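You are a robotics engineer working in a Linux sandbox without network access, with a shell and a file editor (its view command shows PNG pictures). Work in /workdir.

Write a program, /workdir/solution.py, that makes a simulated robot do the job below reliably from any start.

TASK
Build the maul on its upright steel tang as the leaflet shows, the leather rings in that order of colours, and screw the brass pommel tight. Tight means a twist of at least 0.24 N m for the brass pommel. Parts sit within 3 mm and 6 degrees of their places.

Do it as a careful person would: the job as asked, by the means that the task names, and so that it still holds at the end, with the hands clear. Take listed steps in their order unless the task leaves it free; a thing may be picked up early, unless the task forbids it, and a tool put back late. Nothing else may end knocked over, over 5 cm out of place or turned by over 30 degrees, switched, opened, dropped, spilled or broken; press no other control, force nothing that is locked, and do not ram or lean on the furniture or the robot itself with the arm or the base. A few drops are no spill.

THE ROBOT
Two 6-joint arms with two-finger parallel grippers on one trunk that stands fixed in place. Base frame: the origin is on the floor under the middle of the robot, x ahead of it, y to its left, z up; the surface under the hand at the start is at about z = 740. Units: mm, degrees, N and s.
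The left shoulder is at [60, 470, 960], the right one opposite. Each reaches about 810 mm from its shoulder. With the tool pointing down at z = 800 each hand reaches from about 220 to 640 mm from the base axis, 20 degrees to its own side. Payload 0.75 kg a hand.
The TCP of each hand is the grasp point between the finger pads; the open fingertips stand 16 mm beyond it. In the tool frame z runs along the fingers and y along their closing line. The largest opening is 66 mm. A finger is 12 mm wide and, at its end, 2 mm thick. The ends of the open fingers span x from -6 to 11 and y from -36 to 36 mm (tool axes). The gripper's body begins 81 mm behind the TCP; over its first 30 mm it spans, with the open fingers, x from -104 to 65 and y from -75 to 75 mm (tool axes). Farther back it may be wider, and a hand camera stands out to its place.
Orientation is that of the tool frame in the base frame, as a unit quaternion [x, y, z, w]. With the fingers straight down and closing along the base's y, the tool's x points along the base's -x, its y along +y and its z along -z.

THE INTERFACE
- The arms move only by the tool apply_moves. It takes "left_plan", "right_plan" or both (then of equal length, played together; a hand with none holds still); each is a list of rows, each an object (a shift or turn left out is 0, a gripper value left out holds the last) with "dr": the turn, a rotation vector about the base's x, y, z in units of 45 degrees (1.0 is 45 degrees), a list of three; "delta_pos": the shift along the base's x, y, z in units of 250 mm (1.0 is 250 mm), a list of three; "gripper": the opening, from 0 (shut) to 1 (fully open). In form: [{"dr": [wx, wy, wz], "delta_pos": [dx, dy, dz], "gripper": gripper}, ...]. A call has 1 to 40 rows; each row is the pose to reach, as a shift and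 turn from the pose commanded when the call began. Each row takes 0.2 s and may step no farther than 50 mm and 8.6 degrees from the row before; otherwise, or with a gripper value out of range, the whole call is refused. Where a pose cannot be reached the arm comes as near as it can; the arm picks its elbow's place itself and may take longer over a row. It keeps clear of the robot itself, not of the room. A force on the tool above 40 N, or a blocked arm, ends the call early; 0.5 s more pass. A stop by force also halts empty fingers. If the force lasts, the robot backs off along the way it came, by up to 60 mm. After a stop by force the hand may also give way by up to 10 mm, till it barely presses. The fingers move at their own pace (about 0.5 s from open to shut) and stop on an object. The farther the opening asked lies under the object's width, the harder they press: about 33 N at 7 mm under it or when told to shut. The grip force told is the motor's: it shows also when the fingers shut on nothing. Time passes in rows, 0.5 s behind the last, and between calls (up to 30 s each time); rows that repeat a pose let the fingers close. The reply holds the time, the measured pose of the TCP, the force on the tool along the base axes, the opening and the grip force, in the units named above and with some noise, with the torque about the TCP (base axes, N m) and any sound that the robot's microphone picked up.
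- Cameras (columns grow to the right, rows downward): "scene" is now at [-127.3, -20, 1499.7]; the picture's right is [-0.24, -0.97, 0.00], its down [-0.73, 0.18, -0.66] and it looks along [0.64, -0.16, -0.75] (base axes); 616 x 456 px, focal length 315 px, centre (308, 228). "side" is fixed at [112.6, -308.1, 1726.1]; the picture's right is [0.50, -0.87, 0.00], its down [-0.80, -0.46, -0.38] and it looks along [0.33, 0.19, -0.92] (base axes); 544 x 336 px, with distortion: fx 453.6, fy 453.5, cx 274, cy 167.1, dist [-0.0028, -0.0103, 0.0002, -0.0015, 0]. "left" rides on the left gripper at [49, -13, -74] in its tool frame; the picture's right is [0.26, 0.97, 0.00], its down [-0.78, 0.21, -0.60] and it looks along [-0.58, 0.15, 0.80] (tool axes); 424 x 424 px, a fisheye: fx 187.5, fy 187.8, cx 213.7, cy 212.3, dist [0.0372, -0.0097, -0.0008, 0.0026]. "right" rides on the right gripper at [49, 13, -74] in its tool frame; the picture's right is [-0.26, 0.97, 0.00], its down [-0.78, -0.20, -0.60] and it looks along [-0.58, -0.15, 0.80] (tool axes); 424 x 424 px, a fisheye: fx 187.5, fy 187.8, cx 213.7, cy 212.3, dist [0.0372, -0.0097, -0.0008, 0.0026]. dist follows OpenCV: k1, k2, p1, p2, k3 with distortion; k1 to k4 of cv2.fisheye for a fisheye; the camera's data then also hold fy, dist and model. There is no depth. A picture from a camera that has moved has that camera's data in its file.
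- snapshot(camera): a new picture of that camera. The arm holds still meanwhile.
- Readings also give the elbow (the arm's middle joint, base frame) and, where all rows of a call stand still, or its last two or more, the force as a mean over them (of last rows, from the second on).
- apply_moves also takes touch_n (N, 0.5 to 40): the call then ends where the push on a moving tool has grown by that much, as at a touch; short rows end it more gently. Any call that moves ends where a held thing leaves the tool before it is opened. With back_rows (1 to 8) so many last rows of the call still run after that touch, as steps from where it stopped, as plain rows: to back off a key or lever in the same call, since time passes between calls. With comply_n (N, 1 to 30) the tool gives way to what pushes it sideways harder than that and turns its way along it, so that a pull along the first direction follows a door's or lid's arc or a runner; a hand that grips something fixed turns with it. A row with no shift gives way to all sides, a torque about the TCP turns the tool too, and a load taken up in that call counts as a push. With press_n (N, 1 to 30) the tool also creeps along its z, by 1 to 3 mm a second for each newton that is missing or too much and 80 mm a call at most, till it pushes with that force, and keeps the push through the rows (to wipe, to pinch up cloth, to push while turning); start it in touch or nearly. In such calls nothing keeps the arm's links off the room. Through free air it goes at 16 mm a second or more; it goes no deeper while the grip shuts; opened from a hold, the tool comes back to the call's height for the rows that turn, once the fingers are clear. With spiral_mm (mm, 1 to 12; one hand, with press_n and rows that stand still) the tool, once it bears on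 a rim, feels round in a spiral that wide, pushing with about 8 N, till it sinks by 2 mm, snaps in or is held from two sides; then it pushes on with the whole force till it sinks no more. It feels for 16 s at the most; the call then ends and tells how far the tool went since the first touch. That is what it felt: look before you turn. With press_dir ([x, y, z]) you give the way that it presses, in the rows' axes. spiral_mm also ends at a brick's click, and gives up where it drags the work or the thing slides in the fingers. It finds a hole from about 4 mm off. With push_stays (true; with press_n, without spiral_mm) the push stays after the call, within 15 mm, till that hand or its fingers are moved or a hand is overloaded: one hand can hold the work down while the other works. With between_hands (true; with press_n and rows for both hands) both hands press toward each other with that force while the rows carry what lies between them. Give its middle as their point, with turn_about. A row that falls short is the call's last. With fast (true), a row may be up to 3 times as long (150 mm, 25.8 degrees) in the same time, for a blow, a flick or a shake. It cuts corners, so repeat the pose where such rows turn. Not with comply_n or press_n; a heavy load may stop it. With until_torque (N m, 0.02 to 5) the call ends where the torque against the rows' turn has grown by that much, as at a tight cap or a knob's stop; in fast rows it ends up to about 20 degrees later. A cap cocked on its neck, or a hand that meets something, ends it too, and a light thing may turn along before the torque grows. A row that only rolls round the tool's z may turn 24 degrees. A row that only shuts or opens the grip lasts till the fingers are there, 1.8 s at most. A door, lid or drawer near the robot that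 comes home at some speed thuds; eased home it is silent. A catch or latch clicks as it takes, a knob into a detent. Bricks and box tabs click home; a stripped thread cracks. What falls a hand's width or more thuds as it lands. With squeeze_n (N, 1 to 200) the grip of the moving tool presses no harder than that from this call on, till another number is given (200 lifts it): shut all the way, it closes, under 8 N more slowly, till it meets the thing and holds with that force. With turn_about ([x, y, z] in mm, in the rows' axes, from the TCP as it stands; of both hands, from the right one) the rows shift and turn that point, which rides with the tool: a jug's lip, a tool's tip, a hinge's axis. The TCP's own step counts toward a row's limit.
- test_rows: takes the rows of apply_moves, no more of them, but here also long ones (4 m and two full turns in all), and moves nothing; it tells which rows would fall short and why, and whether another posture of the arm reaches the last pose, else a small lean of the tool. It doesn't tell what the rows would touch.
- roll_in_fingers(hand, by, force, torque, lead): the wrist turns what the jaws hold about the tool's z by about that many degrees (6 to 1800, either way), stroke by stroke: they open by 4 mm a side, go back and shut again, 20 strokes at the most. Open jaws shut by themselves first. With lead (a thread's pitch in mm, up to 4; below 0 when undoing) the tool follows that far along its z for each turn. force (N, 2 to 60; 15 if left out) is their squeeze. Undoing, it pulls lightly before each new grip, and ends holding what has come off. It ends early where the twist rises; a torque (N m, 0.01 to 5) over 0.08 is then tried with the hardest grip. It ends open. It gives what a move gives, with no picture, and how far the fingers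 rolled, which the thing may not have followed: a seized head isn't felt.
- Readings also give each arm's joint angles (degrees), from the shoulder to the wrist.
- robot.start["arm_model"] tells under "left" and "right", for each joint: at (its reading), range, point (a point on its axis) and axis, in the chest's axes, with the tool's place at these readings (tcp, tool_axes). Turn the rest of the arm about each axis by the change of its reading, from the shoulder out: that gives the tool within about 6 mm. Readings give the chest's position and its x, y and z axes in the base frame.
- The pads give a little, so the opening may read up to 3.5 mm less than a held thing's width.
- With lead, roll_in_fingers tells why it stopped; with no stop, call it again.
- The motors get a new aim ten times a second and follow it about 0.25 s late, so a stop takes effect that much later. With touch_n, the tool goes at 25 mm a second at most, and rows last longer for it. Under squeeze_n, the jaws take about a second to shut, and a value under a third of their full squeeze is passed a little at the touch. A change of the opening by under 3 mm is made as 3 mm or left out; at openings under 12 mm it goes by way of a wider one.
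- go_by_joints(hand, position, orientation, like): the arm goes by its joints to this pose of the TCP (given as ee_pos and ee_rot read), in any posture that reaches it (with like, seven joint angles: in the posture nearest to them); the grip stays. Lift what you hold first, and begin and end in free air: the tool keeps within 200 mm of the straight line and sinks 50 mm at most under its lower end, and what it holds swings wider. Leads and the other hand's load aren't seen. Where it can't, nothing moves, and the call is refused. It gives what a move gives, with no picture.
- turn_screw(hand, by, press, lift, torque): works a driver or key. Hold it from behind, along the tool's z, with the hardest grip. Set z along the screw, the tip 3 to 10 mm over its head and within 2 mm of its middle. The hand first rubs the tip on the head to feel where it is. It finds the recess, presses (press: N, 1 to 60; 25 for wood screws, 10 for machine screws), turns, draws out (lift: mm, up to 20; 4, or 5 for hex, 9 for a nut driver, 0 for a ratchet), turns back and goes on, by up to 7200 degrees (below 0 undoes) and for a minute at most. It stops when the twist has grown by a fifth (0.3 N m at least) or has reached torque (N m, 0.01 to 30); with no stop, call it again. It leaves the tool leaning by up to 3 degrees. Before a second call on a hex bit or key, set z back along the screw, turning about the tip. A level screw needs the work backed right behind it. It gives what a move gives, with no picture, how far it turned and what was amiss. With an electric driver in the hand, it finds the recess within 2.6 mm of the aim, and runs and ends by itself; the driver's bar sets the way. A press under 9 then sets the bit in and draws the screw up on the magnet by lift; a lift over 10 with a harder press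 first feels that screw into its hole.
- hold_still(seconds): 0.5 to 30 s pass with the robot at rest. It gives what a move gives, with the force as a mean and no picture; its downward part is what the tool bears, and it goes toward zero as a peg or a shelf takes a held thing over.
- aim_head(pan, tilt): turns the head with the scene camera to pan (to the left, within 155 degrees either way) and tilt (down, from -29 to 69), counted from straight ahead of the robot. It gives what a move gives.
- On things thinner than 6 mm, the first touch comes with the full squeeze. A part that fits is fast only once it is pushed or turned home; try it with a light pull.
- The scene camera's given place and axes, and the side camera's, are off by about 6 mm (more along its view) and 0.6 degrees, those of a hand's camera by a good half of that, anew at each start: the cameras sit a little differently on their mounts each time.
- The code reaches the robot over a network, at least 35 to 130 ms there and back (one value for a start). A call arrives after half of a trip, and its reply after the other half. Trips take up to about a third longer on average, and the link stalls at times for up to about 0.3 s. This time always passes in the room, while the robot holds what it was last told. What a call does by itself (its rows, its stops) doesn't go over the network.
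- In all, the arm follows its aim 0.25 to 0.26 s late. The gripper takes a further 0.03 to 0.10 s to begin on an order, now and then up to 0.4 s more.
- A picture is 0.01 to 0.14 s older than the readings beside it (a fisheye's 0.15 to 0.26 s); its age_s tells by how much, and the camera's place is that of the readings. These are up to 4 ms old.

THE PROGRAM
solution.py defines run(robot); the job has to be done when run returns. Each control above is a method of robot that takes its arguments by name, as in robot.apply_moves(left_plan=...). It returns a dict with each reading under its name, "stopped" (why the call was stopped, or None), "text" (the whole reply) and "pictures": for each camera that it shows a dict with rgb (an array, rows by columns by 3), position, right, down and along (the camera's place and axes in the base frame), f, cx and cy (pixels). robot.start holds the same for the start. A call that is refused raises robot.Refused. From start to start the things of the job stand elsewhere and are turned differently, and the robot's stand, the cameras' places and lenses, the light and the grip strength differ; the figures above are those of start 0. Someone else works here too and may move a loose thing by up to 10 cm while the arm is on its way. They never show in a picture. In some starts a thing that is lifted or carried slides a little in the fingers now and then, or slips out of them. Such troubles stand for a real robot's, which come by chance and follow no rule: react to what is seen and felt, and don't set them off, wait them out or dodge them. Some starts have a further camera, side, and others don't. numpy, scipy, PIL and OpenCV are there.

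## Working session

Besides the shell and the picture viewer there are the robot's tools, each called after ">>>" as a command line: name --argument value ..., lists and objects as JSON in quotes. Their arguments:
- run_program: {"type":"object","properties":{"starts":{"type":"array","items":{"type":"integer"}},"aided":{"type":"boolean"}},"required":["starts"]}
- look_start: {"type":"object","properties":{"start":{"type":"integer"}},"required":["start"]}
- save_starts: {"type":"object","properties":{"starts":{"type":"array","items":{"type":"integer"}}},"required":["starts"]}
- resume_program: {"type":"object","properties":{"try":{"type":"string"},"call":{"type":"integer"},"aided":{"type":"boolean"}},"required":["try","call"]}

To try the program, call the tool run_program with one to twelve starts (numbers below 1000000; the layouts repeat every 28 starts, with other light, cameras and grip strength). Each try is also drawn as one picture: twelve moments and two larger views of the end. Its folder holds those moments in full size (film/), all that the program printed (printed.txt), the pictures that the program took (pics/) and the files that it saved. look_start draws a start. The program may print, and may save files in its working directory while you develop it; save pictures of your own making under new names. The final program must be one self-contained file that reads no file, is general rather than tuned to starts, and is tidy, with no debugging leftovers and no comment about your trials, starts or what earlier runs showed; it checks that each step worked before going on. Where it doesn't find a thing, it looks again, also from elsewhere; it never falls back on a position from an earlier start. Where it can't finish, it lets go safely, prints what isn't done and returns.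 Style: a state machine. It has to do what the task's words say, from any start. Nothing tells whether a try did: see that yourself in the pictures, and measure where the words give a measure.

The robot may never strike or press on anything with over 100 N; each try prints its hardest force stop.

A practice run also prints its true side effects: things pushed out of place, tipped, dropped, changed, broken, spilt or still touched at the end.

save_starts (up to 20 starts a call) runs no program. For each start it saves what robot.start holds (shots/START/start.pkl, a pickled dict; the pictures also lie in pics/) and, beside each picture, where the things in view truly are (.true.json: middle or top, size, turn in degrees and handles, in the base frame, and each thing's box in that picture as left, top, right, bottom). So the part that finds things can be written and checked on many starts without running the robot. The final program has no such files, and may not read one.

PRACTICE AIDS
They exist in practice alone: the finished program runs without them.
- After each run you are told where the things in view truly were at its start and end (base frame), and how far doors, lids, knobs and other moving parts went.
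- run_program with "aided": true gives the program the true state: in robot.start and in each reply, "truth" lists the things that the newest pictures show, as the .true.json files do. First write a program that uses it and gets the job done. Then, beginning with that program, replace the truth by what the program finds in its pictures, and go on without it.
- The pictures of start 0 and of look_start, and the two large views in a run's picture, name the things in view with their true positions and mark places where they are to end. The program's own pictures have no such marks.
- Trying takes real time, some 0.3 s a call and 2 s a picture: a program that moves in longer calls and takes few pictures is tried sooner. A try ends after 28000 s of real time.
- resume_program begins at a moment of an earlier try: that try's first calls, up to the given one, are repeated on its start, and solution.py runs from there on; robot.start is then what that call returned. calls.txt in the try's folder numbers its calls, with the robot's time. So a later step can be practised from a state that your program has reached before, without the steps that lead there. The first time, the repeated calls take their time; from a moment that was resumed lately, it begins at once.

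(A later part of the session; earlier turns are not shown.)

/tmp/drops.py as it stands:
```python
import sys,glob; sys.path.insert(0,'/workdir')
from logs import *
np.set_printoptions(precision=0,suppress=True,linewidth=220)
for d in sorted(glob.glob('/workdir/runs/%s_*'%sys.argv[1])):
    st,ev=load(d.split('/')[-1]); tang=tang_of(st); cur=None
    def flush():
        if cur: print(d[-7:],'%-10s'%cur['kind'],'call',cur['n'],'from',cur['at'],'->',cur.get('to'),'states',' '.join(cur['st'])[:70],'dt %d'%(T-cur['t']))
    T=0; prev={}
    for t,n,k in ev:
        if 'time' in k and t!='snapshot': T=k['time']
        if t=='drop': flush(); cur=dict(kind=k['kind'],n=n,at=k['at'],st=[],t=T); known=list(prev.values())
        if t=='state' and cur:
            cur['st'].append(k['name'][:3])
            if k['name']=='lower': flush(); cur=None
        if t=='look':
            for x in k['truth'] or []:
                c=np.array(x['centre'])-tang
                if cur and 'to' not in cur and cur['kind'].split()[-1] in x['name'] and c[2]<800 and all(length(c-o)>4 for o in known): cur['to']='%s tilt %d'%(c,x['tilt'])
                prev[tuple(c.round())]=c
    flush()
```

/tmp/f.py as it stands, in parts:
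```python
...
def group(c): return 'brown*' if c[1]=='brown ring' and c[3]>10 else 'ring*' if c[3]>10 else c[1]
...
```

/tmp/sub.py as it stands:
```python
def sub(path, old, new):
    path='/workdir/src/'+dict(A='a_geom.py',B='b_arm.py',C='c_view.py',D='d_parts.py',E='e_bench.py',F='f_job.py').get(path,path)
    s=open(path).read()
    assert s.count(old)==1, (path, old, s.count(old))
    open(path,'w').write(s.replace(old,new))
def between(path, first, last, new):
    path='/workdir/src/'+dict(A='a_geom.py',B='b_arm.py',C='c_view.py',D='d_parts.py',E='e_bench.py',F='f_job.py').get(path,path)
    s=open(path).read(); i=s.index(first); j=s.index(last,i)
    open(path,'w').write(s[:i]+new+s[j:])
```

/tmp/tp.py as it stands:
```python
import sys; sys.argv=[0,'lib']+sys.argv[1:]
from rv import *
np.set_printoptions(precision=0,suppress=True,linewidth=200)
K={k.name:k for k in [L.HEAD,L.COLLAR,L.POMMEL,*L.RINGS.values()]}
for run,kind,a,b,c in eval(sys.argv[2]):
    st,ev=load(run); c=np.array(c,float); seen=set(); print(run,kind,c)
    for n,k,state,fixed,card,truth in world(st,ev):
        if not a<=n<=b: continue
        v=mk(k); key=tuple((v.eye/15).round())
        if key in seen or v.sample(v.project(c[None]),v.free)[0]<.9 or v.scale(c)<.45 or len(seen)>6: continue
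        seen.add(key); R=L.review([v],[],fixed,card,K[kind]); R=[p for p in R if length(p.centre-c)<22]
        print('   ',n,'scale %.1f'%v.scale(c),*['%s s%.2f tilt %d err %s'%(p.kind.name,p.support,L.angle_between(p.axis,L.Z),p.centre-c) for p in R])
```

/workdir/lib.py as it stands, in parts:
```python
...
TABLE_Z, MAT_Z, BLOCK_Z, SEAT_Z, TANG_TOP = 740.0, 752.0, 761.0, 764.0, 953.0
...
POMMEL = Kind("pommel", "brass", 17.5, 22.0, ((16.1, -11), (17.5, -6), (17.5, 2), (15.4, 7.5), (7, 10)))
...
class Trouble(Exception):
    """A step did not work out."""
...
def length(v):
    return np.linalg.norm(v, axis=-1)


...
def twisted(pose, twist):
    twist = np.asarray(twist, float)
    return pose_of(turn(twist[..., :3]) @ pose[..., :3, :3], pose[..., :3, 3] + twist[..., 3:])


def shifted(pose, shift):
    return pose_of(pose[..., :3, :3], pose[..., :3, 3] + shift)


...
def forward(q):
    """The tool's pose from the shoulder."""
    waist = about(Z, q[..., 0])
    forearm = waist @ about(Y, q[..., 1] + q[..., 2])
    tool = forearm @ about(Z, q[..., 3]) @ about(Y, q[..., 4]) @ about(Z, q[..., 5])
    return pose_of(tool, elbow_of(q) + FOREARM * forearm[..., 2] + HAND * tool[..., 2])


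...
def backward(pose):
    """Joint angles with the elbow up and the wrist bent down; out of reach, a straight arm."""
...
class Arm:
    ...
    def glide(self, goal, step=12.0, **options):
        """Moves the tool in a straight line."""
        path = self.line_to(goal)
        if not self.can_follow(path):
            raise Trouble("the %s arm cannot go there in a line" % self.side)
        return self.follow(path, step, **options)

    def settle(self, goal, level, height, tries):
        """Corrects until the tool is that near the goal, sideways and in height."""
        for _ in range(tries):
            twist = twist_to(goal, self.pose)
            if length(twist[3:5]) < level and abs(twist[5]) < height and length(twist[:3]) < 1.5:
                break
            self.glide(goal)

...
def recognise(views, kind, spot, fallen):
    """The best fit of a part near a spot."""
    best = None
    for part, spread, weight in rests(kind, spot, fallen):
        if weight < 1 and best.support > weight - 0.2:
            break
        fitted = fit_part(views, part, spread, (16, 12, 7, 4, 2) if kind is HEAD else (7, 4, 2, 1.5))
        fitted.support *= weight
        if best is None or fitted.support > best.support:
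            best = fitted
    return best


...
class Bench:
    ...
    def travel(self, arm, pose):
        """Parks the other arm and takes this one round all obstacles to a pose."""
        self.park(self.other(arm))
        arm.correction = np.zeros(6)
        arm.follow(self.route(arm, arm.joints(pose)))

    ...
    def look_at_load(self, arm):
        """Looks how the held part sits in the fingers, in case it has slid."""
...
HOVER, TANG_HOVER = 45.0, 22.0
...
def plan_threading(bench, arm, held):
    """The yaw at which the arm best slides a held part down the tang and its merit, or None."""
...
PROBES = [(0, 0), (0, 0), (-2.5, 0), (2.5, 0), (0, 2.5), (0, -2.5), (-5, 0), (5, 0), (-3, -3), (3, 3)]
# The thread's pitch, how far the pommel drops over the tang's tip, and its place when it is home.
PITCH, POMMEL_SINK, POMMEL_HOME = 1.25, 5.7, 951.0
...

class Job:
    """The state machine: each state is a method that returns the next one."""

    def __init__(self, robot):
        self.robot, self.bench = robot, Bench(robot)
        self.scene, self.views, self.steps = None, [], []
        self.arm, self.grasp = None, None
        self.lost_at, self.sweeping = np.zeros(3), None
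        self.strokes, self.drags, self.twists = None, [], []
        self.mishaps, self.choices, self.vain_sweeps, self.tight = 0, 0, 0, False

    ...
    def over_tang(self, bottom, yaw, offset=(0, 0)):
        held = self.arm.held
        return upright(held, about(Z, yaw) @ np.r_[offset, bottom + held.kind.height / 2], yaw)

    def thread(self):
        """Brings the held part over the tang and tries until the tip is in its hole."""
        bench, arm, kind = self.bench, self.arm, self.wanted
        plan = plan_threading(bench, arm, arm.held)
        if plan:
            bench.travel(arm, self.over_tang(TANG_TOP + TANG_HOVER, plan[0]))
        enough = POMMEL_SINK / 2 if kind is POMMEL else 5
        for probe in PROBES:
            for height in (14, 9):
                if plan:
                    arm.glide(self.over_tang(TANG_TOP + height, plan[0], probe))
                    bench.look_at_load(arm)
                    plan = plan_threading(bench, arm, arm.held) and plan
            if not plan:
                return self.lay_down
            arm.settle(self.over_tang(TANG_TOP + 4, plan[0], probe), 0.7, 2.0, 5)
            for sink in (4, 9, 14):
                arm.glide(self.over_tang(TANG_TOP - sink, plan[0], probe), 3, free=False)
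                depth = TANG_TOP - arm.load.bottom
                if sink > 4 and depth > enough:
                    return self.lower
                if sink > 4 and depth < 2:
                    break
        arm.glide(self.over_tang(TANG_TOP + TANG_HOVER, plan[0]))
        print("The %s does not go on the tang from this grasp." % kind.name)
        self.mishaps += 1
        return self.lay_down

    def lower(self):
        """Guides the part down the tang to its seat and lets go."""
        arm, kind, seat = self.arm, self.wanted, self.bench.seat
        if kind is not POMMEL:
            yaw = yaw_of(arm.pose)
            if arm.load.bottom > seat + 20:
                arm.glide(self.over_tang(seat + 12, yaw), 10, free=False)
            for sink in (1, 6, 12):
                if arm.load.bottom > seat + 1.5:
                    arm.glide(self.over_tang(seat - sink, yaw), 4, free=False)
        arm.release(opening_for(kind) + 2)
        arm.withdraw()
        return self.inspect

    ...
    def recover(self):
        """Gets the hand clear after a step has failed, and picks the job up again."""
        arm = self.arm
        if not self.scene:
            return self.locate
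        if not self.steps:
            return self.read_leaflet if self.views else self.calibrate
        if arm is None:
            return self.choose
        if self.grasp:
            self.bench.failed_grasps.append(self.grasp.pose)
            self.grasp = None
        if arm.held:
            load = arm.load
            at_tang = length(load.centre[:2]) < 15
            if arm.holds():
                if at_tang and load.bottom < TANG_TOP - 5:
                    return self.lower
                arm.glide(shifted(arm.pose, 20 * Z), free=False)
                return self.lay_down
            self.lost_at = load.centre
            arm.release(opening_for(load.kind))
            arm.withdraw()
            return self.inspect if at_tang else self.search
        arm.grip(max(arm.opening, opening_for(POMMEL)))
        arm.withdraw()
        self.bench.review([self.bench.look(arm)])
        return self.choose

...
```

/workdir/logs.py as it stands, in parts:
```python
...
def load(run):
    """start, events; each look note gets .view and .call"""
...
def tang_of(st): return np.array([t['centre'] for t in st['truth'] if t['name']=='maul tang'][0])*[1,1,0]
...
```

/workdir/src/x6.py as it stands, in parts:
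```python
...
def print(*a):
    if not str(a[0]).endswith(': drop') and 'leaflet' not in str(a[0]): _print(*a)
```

>>> run_program --starts '[0,5,10,13,18,19,3,24]' --aided true

```text
start 0: the program ran to its end; ended at 847 s after 499 calls; force stops 0; side effects: maul collar was dropped, not set down; maul head was dropped, not set down; maul pommel was dropped, not set down; picture: runs/020_start0/film.png
truly, at the start (base frame, mm): maul head middle [513.0, 39.0, 787.0], turned -141.0 degrees; brass collar middle [554.0, -360.0, 757.0], turned 39.0 degrees; leather grip ring middle [441.0, 92.0, 758.0], turned -90.0 degrees; leather grip ring middle [385.0, -476.0, 758.0], turned -62.0 degrees; leather grip ring middle [351.0, -135.0, 758.0], turned 56.0 degrees; leather grip ring middle [337.0, -417.0, 758.0], turned -85.0 degrees; leather grip ring middle [492.0, -76.0, 758.0], turned -158.0 degrees; leather grip ring middle [283.0, -169.0, 758.0], turned -8.0 degrees; leather grip ring middle [352.0, 8.0, 758.0], turned 79.0 degrees; leather grip ring middle [294.0, -347.0, 758.0], turned 32.0 degrees; brass pommel middle [504.0, -282.0, 763.0], turned -66.0 degrees; maul tang middle [466.0, -178.0, 853.0], turned -90.0 degrees; spare grip ring middle [441.0, -308.0, 758.0], turned -90.0 degrees; maul board middle [431.0, -178.0, 750.0], turned -90.0 degrees; spare grip ring middle [441.0, -48.0, 758.0], turned -90.0 degrees; maul leaflet middle [741.0, -258.0, 873.0], turned -91.0 degrees
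truly, at the end (base frame, mm): maul head middle [466.0, -177.0, 799.0], turned -148.0 degrees; brass collar middle [466.0, -177.0, 839.0], turned -64.0 degrees; leather grip ring middle [466.0, -177.0, 850.0], turned -164.0 degrees; leather grip ring middle [466.0, -177.0, 922.0], turned 15.0 degrees; leather grip ring middle [466.0, -178.0, 874.0], turned 134.0 degrees; leather grip ring middle [466.0, -178.0, 910.0], turned 177.0 degrees; leather grip ring middle [466.0, -178.0, 898.0], turned -136.0 degrees; leather grip ring middle [466.0, -178.0, 886.0], turned -133.0 degrees; leather grip ring middle [466.0, -178.0, 862.0], turned -41.0 degrees; leather grip ring middle [466.0, -177.0, 934.0], turned -119.0 degrees; brass pommel middle [466.0, -178.0, 958.0], turned -143.0 degrees; spare grip ring middle [441.0, -308.0, 758.0], turned -90.0 degrees
thread: the right arm fell short
Done: the maul is built and its pommel is tight.
calls 499 time 847 cpu 64

start 5: the program ran to its end; ended at 220 s after 97 calls; force stops 0; side effects: none; picture: runs/020_start5/film.png
truly, at the start (base frame, mm): maul head middle [690.0, 170.0, 787.0], turned -70.0 degrees; brass collar middle [698.0, -328.0, 757.0], turned 131.0 degrees; leather grip ring middle [591.0, 242.0, 758.0], turned -90.0 degrees; leather grip ring middle [521.0, -353.0, 758.0], turned 121.0 degrees; leather grip ring middle [460.0, -93.0, 758.0], turned 31.0 degrees; leather grip ring middle [620.0, -388.0, 758.0], turned 77.0 degrees; leather grip ring middle [500.0, 274.0, 758.0], turned -90.0 degrees; leather grip ring middle [473.0, 210.0, 758.0], turned 162.0 degrees; leather grip ring middle [439.0, -280.0, 758.0], turned 77.0 degrees; leather grip ring middle [460.0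, -155.0, 758.0], turned -2.0 degrees; brass pommel middle [659.0, -138.0, 763.0], turned -162.0 degrees; spare grip ring middle [591.0, -158.0, 758.0], turned -90.0 degrees; maul tang middle [616.0, -28.0, 853.0], turned -90.0 degrees; spare grip ring middle [591.0, 102.0, 758.0], turned -90.0 degrees; maul board middle [581.0, -28.0, 750.0], turned -90.0 degrees
truly, at the end (base frame, mm): maul head middle [701.0, -17.0, 779.0], turned -156.0 degrees; brass collar middle [698.0, -328.0, 757.0], turned 131.0 degrees; leather grip ring middle [591.0, 242.0, 758.0], turned -90.0 degrees; leather grip ring middle [521.0, -353.0, 758.0], turned 121.0 degrees; leather grip ring middle [460.0, -93.0, 758.0], turned 31.0 degrees; leather grip ring middle [620.0, -388.0, 758.0], turned 77.0 degrees; leather grip ring middle [500.0, 274.0, 758.0], turned -90.0 degrees; leather grip ring middle [473.0, 210.0, 758.0], turned 161.0 degrees; leather grip ring middle [439.0, -280.0, 758.0], turned 77.0 degrees; leather grip ring middle [460.0, -155.0, 758.0], turned -2.0 degrees; brass pommel middle [659.0, -138.0, 763.0], turned -162.0 degrees
The head is nowhere to be seen.
Not done: putting on head, collar, black ring, brown ring, brown ring, white ring, red ring, white ring, brown ring, black ring, pommel.
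calls 97 time 220 cpu 41

start 10: the program ran to its end; ended at 871 s after 523 calls; force stops 0; side effects: none; picture: runs/020_start10/film.png
truly, at the start (base frame, mm): maul head middle [612.0, 184.0, 787.0], turned -5.0 degrees; brass collar middle [657.0, -129.0, 757.0], turned -54.0 degrees; leather grip ring middle [541.0, 242.0, 758.0], turned -90.0 degrees; leather grip ring middle [588.0, -337.0, 758.0], turned 3.0 degrees; leather grip ring middle [412.0, 43.0, 758.0], turned -10.0 degrees; leather grip ring middle [591.0, -231.0, 758.0], turned 82.0 degrees; leather grip ring middle [447.0, -33.0, 758.0], turned 122.0 degrees; leather grip ring middle [466.0, 223.0, 758.0], turned 135.0 degrees; leather grip ring middle [410.0, 166.0, 758.0], turned 119.0 degrees; leather grip ring middle [420.0, -314.0, 758.0], turned 179.0 degrees; brass pommel middle [676.0, -351.0, 763.0], turned -117.0 degrees; maul tang middle [566.0, -28.0, 853.0], turned -90.0 degrees; spare grip ring middle [541.0, -158.0, 758.0], turned -90.0 degrees; maul board middle [531.0, -28.0, 750.0], turned -90.0 degrees; spare grip ring middle [541.0, 102.0, 758.0], turned -90.0 degrees
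truly, at the end (base frame, mm): maul head middle [567.0, -28.0, 799.0], turned -68.0 degrees; brass collar middle [566.0, -28.0, 839.0], turned -69.0 degrees; leather grip ring middle [565.0, -28.0, 934.0], turned -42.0 degrees; leather grip ring middle [566.0, -28.0, 874.0], turned -5.0 degrees; leather grip ring middle [566.0, -28.0, 862.0], turned -34.0 degrees; leather grip ring middle [566.0, -28.0, 886.0], turned 86.0 degrees; leather grip ring middle [566.0, -28.0, 898.0], turned 76.0 degrees; leather grip ring middle [566.0, -28.0, 910.0], turned -156.0 degrees; leather grip ring middle [566.0, -28.0, 922.0], turned 80.0 degrees; leather grip ring middle [566.0, -28.0, 850.0], turned 73.0 degrees; brass pommel middle [566.0, -28.0, 958.0], turned -63.0 degrees
pick: the left arm was stopped: stopped in row 6 (left hand): the held thing left the tool; the commanded pose is now the measured one
pick: the white ring is not where it was
Done: the maul is built and its pommel is tight.
calls 523 time 871 cpu 55

start 13: the program ran to its end; ended at 984 s after 528 calls; force stops 0; side effects: maul pommel was dropped, not set down; maul collar was dropped, not set down; maul head was dropped, not set down; picture: runs/020_start13/film.png
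truly, at the start (base frame, mm): maul head middle [575.0, 14.0, 787.0], turned -98.0 degrees; brass collar middle [548.0, -470.0, 757.0], turned 76.0 degrees; leather grip ring middle [491.0, 142.0, 758.0], turned -90.0 degrees; leather grip ring middle [435.0, -384.0, 758.0], turned -125.0 degrees; leather grip ring middle [385.0, 118.0, 758.0], turned -124.0 degrees; leather grip ring middle [360.0, -365.0, 758.0], turned -8.0 degrees; leather grip ring middle [385.0, -175.0, 758.0], turned 80.0 degrees; leather grip ring middle [343.0, 27.0, 758.0], turned -115.0 degrees; leather grip ring middle [400.0, -27.0, 758.0], turned 0.0 degrees; leather grip ring middle [416.0, -461.0, 758.0], turned -44.0 degrees; brass pommel middle [600.0, -181.0, 763.0], turned -81.0 degrees; maul tang middle [516.0, -128.0, 853.0], turned -90.0 degrees; maul board middle [481.0, -128.0, 750.0], turned -90.0 degrees; spare grip ring middle [491.0, -258.0, 758.0], turned -90.0 degrees; spare grip ring middle [491.0, 2.0, 758.0], turned -90.0 degrees
truly, at the end (base frame, mm): maul head middle [516.0, -128.0, 799.0], turned 138.0 degrees; brass collar middle [516.0, -127.0, 839.0], turned -87.0 degrees; leather grip ring middle [516.0, -128.0, 934.0], turned -118.0 degrees; leather grip ring middle [516.0, -127.0, 874.0], turned 120.0 degrees; leather grip ring middle [516.0, -128.0, 922.0], turned -139.0 degrees; leather grip ring middle [516.0, -128.0, 910.0], turned -136.0 degrees; leather grip ring middle [516.0, -128.0, 898.0], turned -76.0 degrees; leather grip ring middle [516.0, -128.0, 886.0], turned -123.0 degrees; leather grip ring middle [516.0, -128.0, 862.0], turned -30.0 degrees; leather grip ring middle [516.0, -128.0, 850.0], turned -165.0 degrees; brass pommel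 middle [718.0, -289.0, 757.0], turned -47.0 degrees
The pommel is nowhere to be seen.
Not done: putting on pommel.
calls 528 time 984 cpu 102

start 18: the program ran to its end; ended at 896 s after 537 calls; force stops 0; side effects: none; picture: runs/020_start18/film.png
truly, at the start (base frame, mm): maul head middle [678.0, 191.0, 787.0], turned -69.0 degrees; brass collar middle [663.0, -246.0, 757.0], turned 169.0 degrees; leather grip ring middle [591.0, 342.0, 758.0], turned -90.0 degrees; leather grip ring middle [541.0, -209.0, 758.0], turned -177.0 degrees; leather grip ring middle [538.0, 176.0, 758.0], turned 8.0 degrees; leather grip ring middle [561.0, -293.0, 758.0], turned 178.0 degrees; leather grip ring middle [502.0, 323.0, 758.0], turned 121.0 degrees; leather grip ring middle [614.0, 266.0, 758.0], turned -5.0 degrees; leather grip ring middle [427.0, -59.0, 758.0], turned -64.0 degrees; leather grip ring middle [462.0, 191.0, 758.0], turned -97.0 degrees; brass pommel middle [729.0, -265.0, 763.0], turned -150.0 degrees; maul tang middle [616.0, 72.0, 853.0], turned -90.0 degrees; spare grip ring middle [591.0, 202.0, 758.0], turned -90.0 degrees
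truly, at the end (base frame, mm): maul head middle [617.0, 71.0, 799.0], turned -118.0 degrees; brass collar middle [616.0, 72.0, 839.0], turned -163.0 degrees; leather grip ring middle [616.0, 72.0, 850.0], turned -154.0 degrees; leather grip ring middle [616.0, 72.0, 922.0], turned -148.0 degrees; leather grip ring middle [616.0, 72.0, 862.0], turned -55.0 degrees; leather grip ring middle [616.0, 72.0, 910.0], turned -132.0 degrees; leather grip ring middle [616.0, 72.0, 898.0], turned 135.0 degrees; leather grip ring middle [616.0, 71.0, 886.0], turned -56.0 degrees; leather grip ring middle [616.0, 71.0, 874.0], turned -58.0 degrees; leather grip ring middle [616.0, 72.0, 934.0], turned 163.0 degrees; brass pommel middle [616.0, 72.0, 958.0], turned -172.0 degrees
Done: the maul is built and its pommel is tight.
calls 537 time 896 cpu 58

start 19: the program ran to its end; ended at 1035 s after 553 calls; force stops 0; side effects: none; picture: runs/020_start19/film.png
truly, at the start (base frame, mm): maul head middle [572.0, -138.0, 787.0], turned -85.0 degrees; brass collar middle [543.0, -528.0, 757.0], turned -156.0 degrees; leather grip ring middle [441.0, 92.0, 758.0], turned -90.0 degrees; leather grip ring middle [382.0, -448.0, 758.0], turned -110.0 degrees; leather grip ring middle [289.0, -51.0, 758.0], turned -163.0 degrees; leather grip ring middle [463.0, -544.0, 758.0], turned -18.0 degrees; leather grip ring middle [440.0, 152.0, 758.0], turned -96.0 degrees; leather grip ring middle [334.0, -195.0, 758.0], turned -141.0 degrees; leather grip ring middle [319.0, -323.0, 758.0], turned -40.0 degrees; leather grip ring middle [393.0, -365.0, 758.0], turned -156.0 degrees; brass pommel middle [566.0, -414.0, 763.0], turned 92.0 degrees; spare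 grip ring middle [441.0, -48.0, 758.0], turned -90.0 degrees; maul tang middle [466.0, -178.0, 853.0], turned -90.0 degrees; maul board middle [431.0, -178.0, 750.0], turned -90.0 degrees; spare grip ring middle [441.0, -308.0, 758.0], turned -90.0 degrees
truly, at the end (base frame, mm): maul head middle [466.0, -177.0, 799.0], turned 175.0 degrees; brass collar middle [466.0, -178.0, 839.0], turned 32.0 degrees; leather grip ring middle [466.0, -177.0, 934.0], turned -111.0 degrees; leather grip ring middle [466.0, -178.0, 862.0], turned 133.0 degrees; leather grip ring middle [466.0, -177.0, 922.0], turned 175.0 degrees; leather grip ring middle [466.0, -178.0, 886.0], turned -17.0 degrees; leather grip ring middle [466.0, -178.0, 898.0], turned 162.0 degrees; leather grip ring middle [466.0, -178.0, 910.0], turned -145.0 degrees; leather grip ring middle [466.0, -177.0, 874.0], turned -152.0 degrees; leather grip ring middle [466.0, -178.0, 850.0], turned -47.0 degrees; brass pommel middle [466.0, -178.0, 958.0], turned 21.0 degrees; spare grip ring middle [441.0, -308.0, 758.0], turned -90.0 degrees
Done: the maul is built and its pommel is tight.
calls 553 time 1035 cpu 102

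start 3: the program ran to its end; ended at 1027 s after 517 calls; force stops 0; side effects: maul ring6 on the floor; picture: runs/020_start3/film.png
truly, at the start (base frame, mm): maul head middle [636.0, 138.0, 787.0], turned -7.0 degrees; brass collar middle [652.0, -425.0, 757.0], turned -139.0 degrees; leather grip ring middle [541.0, 192.0, 758.0], turned -90.0 degrees; leather grip ring middle [508.0, -287.0, 758.0], turned 8.0 degrees; leather grip ring middle [387.0, 134.0, 758.0], turned -107.0 degrees; leather grip ring middle [435.0, -365.0, 758.0], turned -61.0 degrees; leather grip ring middle [442.0, 180.0, 758.0], turned 94.0 degrees; leather grip ring middle [430.0, 40.0, 758.0], turned 162.0 degrees; leather grip ring middle [370.0, -159.0, 755.0], turned -32.0 degrees; leather grip ring middle [402.0, -94.0, 758.0], turned -66.0 degrees; brass pommel middle [642.0, -247.0, 763.0], turned -64.0 degrees; maul tang middle [566.0, -78.0, 853.0], turned -90.0 degrees; spare grip ring middle [541.0, 52.0, 758.0], turned -90.0 degrees; maul board middle [531.0, -78.0, 750.0], turned -90.0 degrees; spare grip ring middle [541.0, -208.0, 758.0], turned -90.0 degrees
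truly, at the end (base frame, mm): maul head middle [567.0, -78.0, 799.0], turned -136.0 degrees; brass collar middle [567.0, -78.0, 839.0], turned -76.0 degrees; leather grip ring middle [541.0, 192.0, 758.0], turned -90.0 degrees; leather grip ring middle [566.0, -78.0, 862.0], turned -55.0 degrees; leather grip ring middle [567.0, -77.0, 874.0], turned -130.0 degrees; leather grip ring middle [566.0, -78.0, 910.0], turned -152.0 degrees; leather grip ring middle [566.0, -77.0, 898.0], turned 41.0 degrees; leather grip ring middle [567.0, -77.0, 886.0], turned 140.0 degrees; leather grip ring middle [308.0, -81.0, 6.0], turned 102.0 degrees; leather grip ring middle [567.0, -78.0, 850.0], turned -112.0 degrees; brass pommel middle [642.0, -247.0, 763.0], turned -64.0 degrees
The brown ring is nowhere to be seen.
Not done: putting on brown ring, black ring, pommel.
calls 517 time 1027 cpu 137

start 24: the program ran to its end; ended at 928 s after 479 calls; force stops 0; side effects: none; picture: runs/020_start24/film.png
truly, at the start (base frame, mm): maul head middle [555.0, -98.0, 787.0], turned 21.0 degrees; brass collar middle [503.0, -265.0, 757.0], turned 26.0 degrees; leather grip ring middle [441.0, 192.0, 758.0], turned -90.0 degrees; leather grip ring middle [310.0, -126.0, 758.0], turned 8.0 degrees; leather grip ring middle [278.0, -200.0, 758.0], turned -139.0 degrees; leather grip ring middle [397.0, -421.0, 758.0], turned 89.0 degrees; leather grip ring middle [331.0, -73.0, 758.0], turned 82.0 degrees; leather grip ring middle [379.0, -162.0, 758.0], turned -24.0 degrees; leather grip ring middle [270.0, -63.0, 755.0], turned 80.0 degrees; leather grip ring middle [281.0, -327.0, 758.0], turned -92.0 degrees; brass pommel middle [569.0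, -333.0, 763.0], turned 132.0 degrees; spare grip ring middle [441.0, 52.0, 758.0], turned -90.0 degrees; maul tang middle [466.0, -78.0, 853.0], turned -90.0 degrees; maul board middle [431.0, -78.0, 750.0], turned -90.0 degrees; spare grip ring middle [441.0, -208.0, 758.0], turned -90.0 degrees
truly, at the end (base frame, mm): maul head middle [466.0, -77.0, 799.0], turned -11.0 degrees; brass collar middle [466.0, -78.0, 839.0], turned 67.0 degrees; leather grip ring middle [441.0, 192.0, 758.0], turned -90.0 degrees; leather grip ring middle [466.0, -78.0, 874.0], turned -120.0 degrees; leather grip ring middle [465.0, -78.0, 862.0], turned 76.0 degrees; leather grip ring middle [466.0, -78.0, 910.0], turned 8.0 degrees; leather grip ring middle [466.0, -78.0, 898.0], turned 165.0 degrees; leather grip ring middle [466.0, -78.0, 886.0], turned -122.0 degrees; leather grip ring middle [623.0, -2.0, 746.0], turned 58.0 degrees; leather grip ring middle [466.0, -78.0, 850.0], turned 134.0 degrees; brass pommel middle [569.0, -333.0, 763.0], turned 132.0 degrees
The brown ring is not on the tang.
The brown ring is nowhere to be seen.
Not done: putting on brown ring, black ring, pommel.
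calls 479 time 928 cpu 103
```

```bash
cd /workdir; export OMP_NUM_THREADS=1 OPENBLAS_NUM_THREADS=1; python3 /tmp/drops.py 020 | grep -v "states rec sea cho app pic thr low" | cut -c1-190;  python3 /tmp/drops.py 020 | wc -l
```

```text
_start0 collar     call 85 from [ -1. -43. 988.] -> [ -4. -50. 764.] tilt 20 states rec sea cho exa cho app pic thr low dt 42
_start0 black ring call 126 from [-111.  -76.  924.] -> [-133. -132.  758.] tilt 0 states rec sea cho app cho app pic thr low dt 41
_start0 brown ring call 370 from [ -50. -255.  838.] -> [ -65. -278.  758.] tilt 0 states rec sea cho app pic thr rec lay cho app pic thr low dt 84
start10 head       call 46 from [  13.   54. 1012.] -> [ 29.  87. 787.] tilt 0 states rec sea cho app pic rec sea cho app pic thr low dt 58
start10 white ring call 261 from [  40. -100.  912.] -> [  39. -139.  758.] tilt 0 states rec sea cho app pic rec cho app pic thr low dt 41
start10 white ring call 345 from [-39.  57. 999.] -> [-23.  62. 762.] tilt 162 states rec sea cho app pic lay cho app pic thr low dt 73
start13 head       call 43 from [   2.   98. 1018.] -> [ 30. 203. 779.] tilt 90 states rec sea cho app pic lay cho app pic thr low dt 78
start13 pommel     call 466 from [  98.  -69. 1025.] -> [ 202. -161.  757.] tilt 90 states rec sea cho app cho exa cho sea fin dt 156
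start18 head       call 49 from [  26.   67. 1076.] -> [ 91.  64. 779.] tilt 91 states rec sea cho app pic lay cho app pic thr low dt 76
start18 pommel     call 480 from [  74. -253.  815.] -> [  91. -295.  763.] tilt 0 states rec sea cho app pic lay cho app pic thr low dt 78
_start3 collar     call 88 from [  72. -105.  922.] -> [ 108. -125.  757.] tilt 180 states rec sea cho app pic thr lay cho app pic thr low dt 74
_start5 head       call 46 from [  40.   42. 1032.] -> [ 85.  11. 779.] tilt 90 states rec sea cho exa cho sea cho exa cho sea cho exa cho sea cho exa cho se dt 130
73
```

```bash
cd /workdir; grep -B26 -A3 "fell short" runs/020_start0/trace.txt | cut -c1-170 | tail -18; echo; echo == 24; awk '/DROP brown/{c++} c==3' runs/020_start24/trace.txt | head -60 | cut -c1-170
```

```text
approach [call 360, 606 s] right brown ring [ -80.5 -297.7  758. ] 0 s0.90 err [ 0.5  0.3 -0. ] tilt 0 direct merit 62.44 yaw 114 tilt 34
pick [call 363, 615 s] right brown ring [ -80.7 -298.   758. ] 0 s0.98 err [ 0.3  0.  -0. ] tilt 0 direct merit 61.05 yaw 114 tilt 34
   width 30.70 held [ 5.6 -0.  13.6]
thread [call 369, 623 s]
   DROP brown ring from [ -50.3 -255.1  837.6]
   !! Trouble('drop')
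recover [call 370, 626 s]
search [call 372, 629 s]
   + brown ring [ -65.2 -278.   758. ] 0 s0.94 err [-0.2  0.  -0. ] tilt 0
choose [call 374, 632 s]
approach [call 374, 632 s] right brown ring [ -65.2 -278.   758. ] 0 s0.94 err [-0.2  0.  -0. ] tilt 0 direct merit 62.16 yaw 119 tilt 35
pick [call 377, 640 s] right brown ring [ -65.3 -278.2  758. ] 0 s0.98 err [-0.3 -0.2 -0. ] tilt 0 direct merit 61.29 yaw 119 tilt 34
   width 30.70 held [ 4.   0.  14.4]
thread [call 383, 648 s]
   !! Trouble('the right arm fell short')
recover [call 384, 654 s]
     c [  -6.6   15.2 1024.2] off [-1.9  5.8 21. ] [ 0.   0.  -4.3]
lay_down [call 385, 656 s]

== 24
   DROP brown ring from [-181.6    7.2  811. ]
   !! Trouble('drop')
recover [call 367, 626 s]
search [call 369, 629 s]
   + brown ring [-200.9    5.8  751.1] 20 s0.47 err [ 4.1 -3.2 -3.9] tilt 90
choose [call 377, 649 s]
approach [call 377, 649 s] right brown ring [-200.9    5.8  751.1] 20 s0.47 err [ 4.1 -3.2 -3.9] tilt 90 direct merit 46.53 yaw -160 tilt 28
   + head [-242.1   -8.2  767. ] 90 s0.52 err [-242.1   -9.2  -32. ] tilt 0
pick [call 381, 662 s] right brown ring [-199.3   10.4  755.7] 45 s0.67 err [5.7 1.4 0.7] tilt 90 direct merit 45.27 yaw -167 tilt 25
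   width 29.30 held [ 4.8 -0.  12.4]
thread [call 387, 671 s]
   held brown ring [  1.2  -0.6 976.7] 19 s0.56 err [-4.8 -0.6 -1.3] tilt 45 change [0.2 0.1 2.5]
   held brown ring [ -2.2   1.3 966.9] 1 s0.56 err [-6.2 -1.7  0.9] tilt 65 change [0.3 0.1 2.6]
     c [ -0.5   0.9 949.9] off [-0.5  0.8  0.9] [0.6 0.6 2.8]
     c [  0.8  -0.  945.9] off [ 0.8 -0.1  1.9] [0.4 2.6 3.9]
lower [call 397, 694 s]
     c [  3.8   4.3 945.8] off [ 3.6  4.  17.6] [ 0.3  0.1 12. ]
     c [  6.4   7.1 945.4] off [ 5.9  6.6 30. ] [ 0.8 -0.2 17.7]
     c [  7.1   6.4 945. ] off [ 6.5  5.9 34.5] [-2.4 -4.8 19.6]
     c [  7.    8.1 945. ] off [ 6.4  7.5 40.5] [-1.5 -3.5 21.8]
   >> call 402 apply_moves None ['heard: thud']
inspect [call 403, 708 s]
   stacked brown ring [  0.3  -0.5 922.3] 0 s0.01 err [ 0.3 -0.5 12.3] tilt 0
   stacked brown ring [ -0.    0.3 920.3] 0 s0.00 err [-0.   0.3 10.3] tilt 0
   stacked brown ring [ -0.4  -0.5 924.3] 0 s0.02 err [-0.4 -0.5 14.3] tilt 0
   stacked brown ring [  0.5   0.4 919.1] 0 s0.02 err [0.5 0.4 9.1] tilt 0
search [call 411, 725 s]
   - head [-242.1   -8.2  767. ] 90 s0.52 err [-242.1   -9.2  -32. ] tilt 0
   + head [-261.6 -292.3  767. ] 90 s0.56 err [-261.6 -293.3  -32. ] tilt 0
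   - head [-243.6 -296.9  767. ] 90 s0.37 err [-243.6 -297.9  -32. ] tilt 0
   + brown ring [154.4  78.4 748.9] 10 s0.50 err [-2.6  2.4  2.9] tilt 0
choose [call 447, 815 s]
examine [call 447, 815 s]
choose [call 449, 821 s]
search [call 449, 821 s]
   + brown ring [153.6  78.2 748.8] 10 s0.56 err [-3.4  2.2  2.8] tilt 0
choose [call 451, 825 s]
examine [call 451, 825 s]
choose [call 453, 830 s]
search [call 453, 830 s]
   + brown ring [155.5  77.8 747.7] 4 s0.77 err [-1.5  1.8  1.7] tilt 0
choose [call 459, 846 s]
examine [call 459, 846 s]
choose [call 461, 849 s]
search [call 461, 849 s]
   - green ring [-24.8 130.4 758. ] 0 s0.70 err [0.2 0.4 0. ] tilt 0
   + green ring [-25.  130.2 758. ] 0 s0.93 err [-0.   0.2  0. ] tilt 0
finish [call 478, 922 s]
```

```bash
cd /workdir; echo == 3;  awk '/DROP collar/{c++} c==1' runs/020_start3/trace.txt | head -24 | cut -c1-170; echo ...; awk '/DROP white/{c++} c==2' runs/020_start3/trace.txt | sed -n 18,70p | cut -c1-170
```

```text
== 3
   DROP collar from [  71.9 -105.4  921.6]
   !! Trouble('drop')
recover [call 88, 174 s]
search [call 90, 177 s]
   + collar [ 108.5 -125.2  757. ] 0 s0.68 err [ 0.5 -0.2 -0. ] tilt 180
   + pommel [  97.4 -129.5  769.5] 90 s0.59 err [21.4 39.5  6.5] tilt 0
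choose [call 92, 179 s]
approach [call 92, 179 s] right collar [ 108.5 -125.2  757. ] 0 s0.68 err [ 0.5 -0.2 -0. ] tilt 180 direct merit 57.28 yaw 23 tilt 39
   - pommel [  97.4 -129.5  769.5] 90 s0.59 err [21.4 39.5  6.5] tilt 0
pick [call 95, 183 s] right collar [ 108.  -125.1  757. ] 0 s0.98 err [-0.  -0.1 -0. ] tilt 180 direct merit 59.35 yaw 23 tilt 40
   width 43.00 held [ 6.4  0.  14.9]
thread [call 104, 194 s]
   held collar [ -1.5  -0.5 966.3] 3 s0.99 err [ 0.5 -0.5  0.3] tilt 176 change [-0.4 -0.7 -2.4]
lay_down [call 107, 199 s]
   held collar [ -1.8  -0.7 966.3] 3 s0.99 err [0.2 0.3 0.3] tilt 176 change [-0.5 -0.7 -2.4]
   held collar [  -1.2 -279.5  800.3] 0 s1.00 err [-0.2  0.5  0.3] tilt 180 change [-0.8  0.6 -2.4]
     c [   0.7 -280.7  752.6] off [ 0.7 -0.7  1.4] [-6.7 -4.5  1.3]
choose [call 115, 212 s]
approach [call 115, 212 s] right collar [   0.6 -280.9  757. ] 0 s0.94 err [ 0.6  0.1 -0. ] tilt 180 direct merit 61.52 yaw 89 tilt 39
pick [call 119, 224 s] right collar [   0.7 -281.2  757. ] 0 s0.97 err [ 0.7 -0.2 -0. ] tilt 180 direct merit 61.38 yaw 90 tilt 40
   width 42.00 held [ 6.7  0.  14.7]
thread [call 128, 235 s]
   held collar [ -0.9  -2.1 967.7] 0 s1.00 err [ 0.1 -0.1  0.7] tilt 179 change [ 0.5 -0.1  0. ]
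   held collar [  0.7  -0.1 967.3] 0 s0.96 err [-0.3 -0.1  0.3] tilt 180 change [ 0.7 -0.  -0. ]
...
inspect [call 457, 860 s]
   stacked white ring [ -0.2   0.6 910. ] 0 s0.70 err [-0.2  0.6 -0. ] tilt 0
choose [call 458, 860 s]
search [call 458, 860 s]
   - head [123.3  96.2 779. ] 90 s0.37 err [122.3  96.2 -20. ] tilt 0
finish [call 516, 1017 s]
```

```bash
cd /workdir; export OMP_NUM_THREADS=1 OPENBLAS_NUM_THREADS=1
python3 - <<'E'
from logs import *
st,ev=load('020_start3'); tang=tang_of(st); last=None; state=''
for t,n,k in ev:
    if t=='state': state=k['name']
    if t=='drop': print('drop',n,k['kind'],k['at'])
    if 'truth' in k and k['truth'] and t!='look':
        for x in k['truth']:
            c=np.array(x['centre'])-tang
            if 'ring' in x['name'] and c[0]<-190:
                if last is None or length(c-last)>2: print(n,state,c,x['tilt'],x['yaw'],k.get('time'))
                last=c; seen=n
    if 'text' in k and 'heard' in k['text']: print('   heard',n,state)
print('last seen',seen)
st,ev=load('020_start0')
for t,n,k in ev:
    if 382<=n<=386:
        if t=='apply_moves':
            rows=k['args']['right_plan']; print(n,len(rows),k['time'],k['right_joint angles'],k['right_ee_pos'],k['stopped'])
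        if t=='follow': print('   goal',k['goal'],'aim',k['aim'],'q',k['q'])
    if n==383 and t=='follow': aim=k['aim']
    if n==384 and t=='apply_moves':
        for r in k['args']['right_plan']:
            P=twisted(forward(aim),np.r_[np.array(r['dr'])*45,np.array(r['delta_pos'])*250]); print('      ',backward(P),P[:3,3]+[60,-470,960])
E
grep -n "brown ring" runs/020_start3/trace.txt | head -8 | cut -c1-150
```

```text
1 make_room [-196.  -81.  755.] 42 -32.0 3.6
   heard 47 lay_down
drop 47 head [-105.4  -82.7  895.6]
   heard 88 thread
drop 88 collar [  71.9 -105.4  921.6]
   heard 154 thread
drop 154 black ring [-65.1  -7.5 954.3]
195 pick [-197.  -79.  755.] 43 -29.0 333.6
196 pick [-197.  -81.  798.] 43 -29.0 335.3
197 thread [-258.   -3.    6.] 180 102.0 341.7
   heard 197 thread
drop 197 brown ring [-46.4 -32.1 941.5]
drop 299 brown ring [-122.3  172.5  868.8]
drop 346 white ring [-92.5 111.6 862.7]
drop 389 red ring [-102.3  213.6  817.3]
drop 432 white ring [-111.4 -268.2  822.8]
last seen 517
382 3 645.8 [-12.0, 34.7, 0.0, 107.0, 26.7, 64.5, -149.3] [401.9, -460.1, 769.6] None
383 6 647.6 [-12.3, 29.1, 0.0, 107.5, 25.4, 70.2, -146.1] [397.2, -461.0, 809.5] None
   goal [ -12.2   28.2  107.5   25.7   70.1 -146.3] aim [ -12.    25.5  109.3   24.4   67.1 -145.1] q [ -12.4   29.1  107.5   25.5   70.3 -146.2]
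384 31 654.5 [40.1, 4.3, 0.0, 105.6, -13.7, 29.7, 20.7] [453.5, -169.3, 1003.9] None
       [  -8.5   23.5  109.    23.6   65.7 -141. ] [ 410.6 -448.4  830. ]
       [  -6.1   21.5  108.7   22.9   64.4 -136.8] [ 418.8 -437.7  841.2]
       [  -3.6   19.3  108.7   22.1   63.1 -132.5] [ 425.2 -425.8  852.7]
       [  -1.1   17.2  108.7   21.4   61.8 -128.1] [ 430.9 -413.   865. ]
       [   1.5   15.   108.6   20.6   60.4 -123.5] [ 435.9 -399.3  878.3]
       [   4.1   12.7  108.6   19.7   59.  -118.9] [ 440.  -384.6  892.6]
       [   6.9   10.3  108.5   18.9   57.5 -114. ] [ 443.2 -368.8  908. ]
       [   9.7    7.9  108.5   18.    56.  -109. ] [ 445.1 -352.   924.8]
       [  12.7    5.4  108.4   17.1   54.4 -103.9] [ 445.6 -334.4  942.7]
       [ 15.7   2.8 108.4  16.1  52.8 -98.6] [ 444.4 -316.1  961.9]
       [ 18.8   0.2 108.4  15.2  51.1 -93.2] [ 441.3 -297.4  982.2]
       [ 21.9  -2.5 108.3  14.2  49.5 -87.7] [ 436.2 -278.7 1003.4]
       [ 25.   -5.2 108.3  13.2  47.8 -82.2] [ 429.  -260.2 1025.4]
       [ 27.2  -6.3 108.   11.9  46.4 -75.8] [ 425.7 -248.5 1036.9]
       [ 28.2  -4.2 107.6  10.   45.5 -68.5] [ 430.3 -243.1 1025.4]
       [ 29.3  -3.4 107.1   8.1  44.5 -61. ] [ 433.4 -238.1 1023.9]
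       [ 30.3  -2.7 106.6   6.2  43.6 -53.6] [ 436.3 -232.8 1022.6]
       [ 31.3  -1.9 106.1   4.3  42.7 -46.4] [ 439.1 -227.3 1021.4]
       [ 32.3  -1.2 105.7   2.5  41.7 -39.2] [ 441.6 -221.6 1020.4]
       [ 33.3  -0.5 105.2   0.7  40.9 -32.4] [ 443.9 -215.9 1019.5]
       [ 34.2   0.2 104.8  -0.9  40.  -25.8] [ 446.  -210.1 1018.7]
       [ 35.1   0.8 104.4  -2.5  39.2 -19.5] [ 447.8 -204.5 1018.1]
       [ 35.9   1.4 104.   -4.1  38.5 -13.6] [ 449.4 -198.9 1017.5]
       [ 36.7   2.  103.7  -5.5  37.8  -8. ] [ 450.7 -193.5 1017.1]
       [ 37.4   2.5 103.3  -6.8  37.1  -2.8] [ 451.8 -188.2 1016.7]
       [ 38.1   3.  103.   -8.1  36.5   2.1] [ 452.8 -183.2 1016.3]
       [ 38.8   3.5 102.7  -9.3  35.9   6.7] [ 453.5 -178.3 1016.1]
       [ 39.4   3.9 102.4 -10.4  35.3  11.2] [ 454.2 -173.5 1015.8]
       [ 40.    4.4 102.1 -11.5  34.8  15.4] [ 454.7 -168.8 1015.6]
       [ 40.6   4.8 101.9 -12.6  34.2  19.7] [ 455.1 -164.  1015.4]
       [ 40.6   4.8 101.9 -12.6  34.2  19.7] [ 455.1 -164.  1015.4]
385 4 655.9 [40.7, 0.8, 0.0, 103.8, -13.0, 30.1, 19.9] [451.4, -163.5, 1045.2] None
   goal [ 40.1   3.  103.2 -12.6  33.2  19.4] aim [ 40.7  -0.6 104.2 -13.1  29.9  19.3] q [ 40.6   0.7 104.  -13.   30.   19.9]
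12:   + brown ring [ -58.  -208.9  758. ] 0 s0.98 err [ 0.   0.1 -0. ] tilt 0
15:   + brown ring [-178.7  212.1  758. ] 0 s0.91 err [ 0.3  0.1 -0. ] tilt 0
16:   + brown ring [-195.7  -79.9  754.3] 42 s0.87 err [ 0.3  1.1 -0.7] tilt 42
111:approach [call 186, 317 s] right brown ring [-195.4  -81.1  754.9] 43 s0.90 err [ 0.6 -0.1 -0.1] tilt 42 direct merit 62.83 yaw -179 tilt 7
112:pick [call 189, 327 s] right brown ring [-196.2  -80.5  754.6] 41 s0.96 err [-0.2  0.5 -0.4] tilt 42 direct merit 61.73 yaw 179 tilt 6
116:   DROP brown ring from [-46.4 -32.1 941.5]
121:approach [call 256, 504 s] right brown ring [ -57.9 -209.   758. ] 0 s0.95 err [ 0.1  0.  -0. ] tilt 0 direct merit 62.92 yaw 102 tilt 35
122:pick [call 260, 518 s] right brown ring [ -57.8 -209.   758. ] 0 s0.99 err [ 0.2  0.  -0. ] tilt 0 direct merit 62.71 yaw 101 tilt 34
```

```bash
cd /workdir; export OMP_NUM_THREADS=1 OPENBLAS_NUM_THREADS=1
PYTHONPATH=/tmp python3 - <<'E'
from sub import *
sub('D','if weight < 1 and best.support > weight - 0.2:','if weight < 1 and best.support > weight - 0.05:')
between('F','    def thread(self):','    def lower(self):','''    def thread(self):
        """Brings the held part over the tang and tries until the tip is in its hole."""
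        bench, arm, kind = self.bench, self.arm, self.wanted
        plan = plan_threading(bench, arm, arm.held)
        if plan:
            bench.travel(arm, self.over_tang(TANG_TOP + TANG_HOVER, plan[0]))
        for probe in PROBES:
            for height in (14, 9):
                if plan:
                    arm.glide(self.over_tang(TANG_TOP + height, plan[0], probe))
                    bench.look_at_load(arm)
                    plan = plan_threading(bench, arm, arm.held) and plan
            if not plan:
                return self.lay_down
            depth = self.try_on(plan[0], probe)
            if depth > entry_depth(kind):
                return self.lower
            if depth > COCKED:
                break
        raise Trouble("the %s does not go on the tang from this grasp" % kind.name)

    def try_on(self, yaw, probe):
        """Lowers the held part onto the tang's tip, pressing lightly, and tells how deep it sinks."""
        arm = self.arm
        arm.settle(self.over_tang(TANG_TOP + 4, yaw, probe), 0.7, 2.0, 5)
        for sink in (4, 9, 14, 19):
            arm.glide(self.over_tang(TANG_TOP - sink, yaw, probe), 3, free=False)
            depth = TANG_TOP - arm.load.bottom
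            if sink > 4 and not 2 < depth <= entry_depth(arm.held.kind):
                break
        return depth

''')
sub('F','''                if at_tang and load.bottom < TANG_TOP - 5:
                    return self.lower
                arm.glide(shifted(arm.pose, 20 * Z), free=False)
''','''                if at_tang and TANG_TOP - load.bottom > entry_depth(load.kind):
                    return self.lower
                arm.glide(shifted(arm.pose, 25 * Z), free=False)
''')
sub('F','''

class Job:''','''

def entry_depth(kind):
    """How deep a part has to sink over the tang's tip to be surely on it."""
    return POMMEL_SINK / 2 if kind is POMMEL else 10.0


class Job:''')
sub('F',"# The thread's pitch,","# A part that sticks deeper than this over the tang's tip has turned in the fingers.\nCOCKED = 4.5\n# The thread's pitch,")
E
sh build.sh dev.py; python3 /tmp/rv.py lib '018*' 2 None
cd /tmp; python3 tp.py "[('020_start24','brown ring',368,383,[-205,9,755])]"
cd /workdir; python3 - <<'E'
import re,glob,numpy as np,collections
S=collections.defaultdict(list); D=[]
for f in glob.glob('runs/01[58]*/trace.txt'):
    st=''; seq=[]
    for l in open(f):
        if not l.startswith(' '):
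            if st=='thread' and seq: D.append((f[5:16],kind,seq))
            st=l.split()[0]; seq=[]
        m=re.match(r'\s+held (.*?) \[.*? s([\d.]+)',l)
        if m and st=='thread': S[m.group(1)].append(float(m.group(2))); kind=m.group(1)
        m=re.match(r'\s+c \[(.*?)\]',l)
        if m and st=='thread': seq.append(round(953-float(m.group(1).split()[2]),1))
for k,v in S.items(): print(k,len(v),np.percentile(v,[0,2,10,50]).round(2))
print(collections.Counter((k=='pommel',len(s)) for _,k,s in D))
print([d for d in D if len(d[2])>2])
print(np.percentile([s[1] for _,k,s in D if k!='pommel' and len(s)==2],[0,5,50,95,100]),np.percentile([s[1] for _,k,s in D if k=='pommel' and len(s)==2],[0,5,50,95,100]))
E
```

```text
reviews 190 cpu 0.76 found 590 phantoms 21 on block 0 wrong tilt 2 of them near 0
020_start24 brown ring [-205.    9.  755.]
    371 scale 0.7
    373 scale 0.7
    375 scale 0.5 brown ring s0.46 tilt 23 err [ 5. -7. -3.]
    377 scale 0.5
    381 scale 1.5
    383 scale 1.7 brown ring s0.74 tilt 89 err [1. 0. 1.]
head 44 [0.41 0.41 0.46 0.68]
collar 42 [0.72 0.73 0.94 0.97]
black ring 90 [0.87 0.89 0.93 0.99]
brown ring 127 [0.76 0.79 0.83 0.91]
white ring 86 [0.54 0.59 0.68 0.81]
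red ring 44 [0.79 0.8  0.82 0.99]
pommel 48 [0.86 0.87 0.89 0.94]
Counter({(False, 2): 200, (True, 2): 16, (False, 4): 5, (True, 4): 4, (False, 3): 2, (False, 8): 1})
[('015_start55', 'head', [-0.6, 4.6, 10.4]), ('015_start37', 'red ring', [-3.1, -0.1, 5.3, 9.0]), ('018_start45', 'red ring', [1.0, 4.7, 10.7]), ('015_start41', 'pommel', [-0.6, -0.6, 0.1, 5.1]), ('015_start44', 'pommel', [-0.4, -0.4, 4.6, 4.5]), ('018_start30', 'pommel', [-1.2, -1.8, 5.2, 5.3]), ('015_start49', 'brown ring', [1.1, 1.6, 3.6, 6.3]), ('015_start42', 'black ring', [0.5, 0.6, -0.6, -0.6, 0.3, 0.1, 3.5, 8.2]), ('015_start42', 'black ring', [1.1, 1.3, 3.5, 6.4]), ('018_start38', 'head', [-2.0, 0.0, 4.2, 12.3]), ('018_start38', 'white ring', [0.3, 0.2, 5.2, 9.3]), ('015_start33', 'pommel', [-1.1, -1.3, 2.5, 5.3])]
[ 5.1    5.99   8.8   11.415 17.2  ] [3.8   4.475 5.35  6.    6.   ]
```

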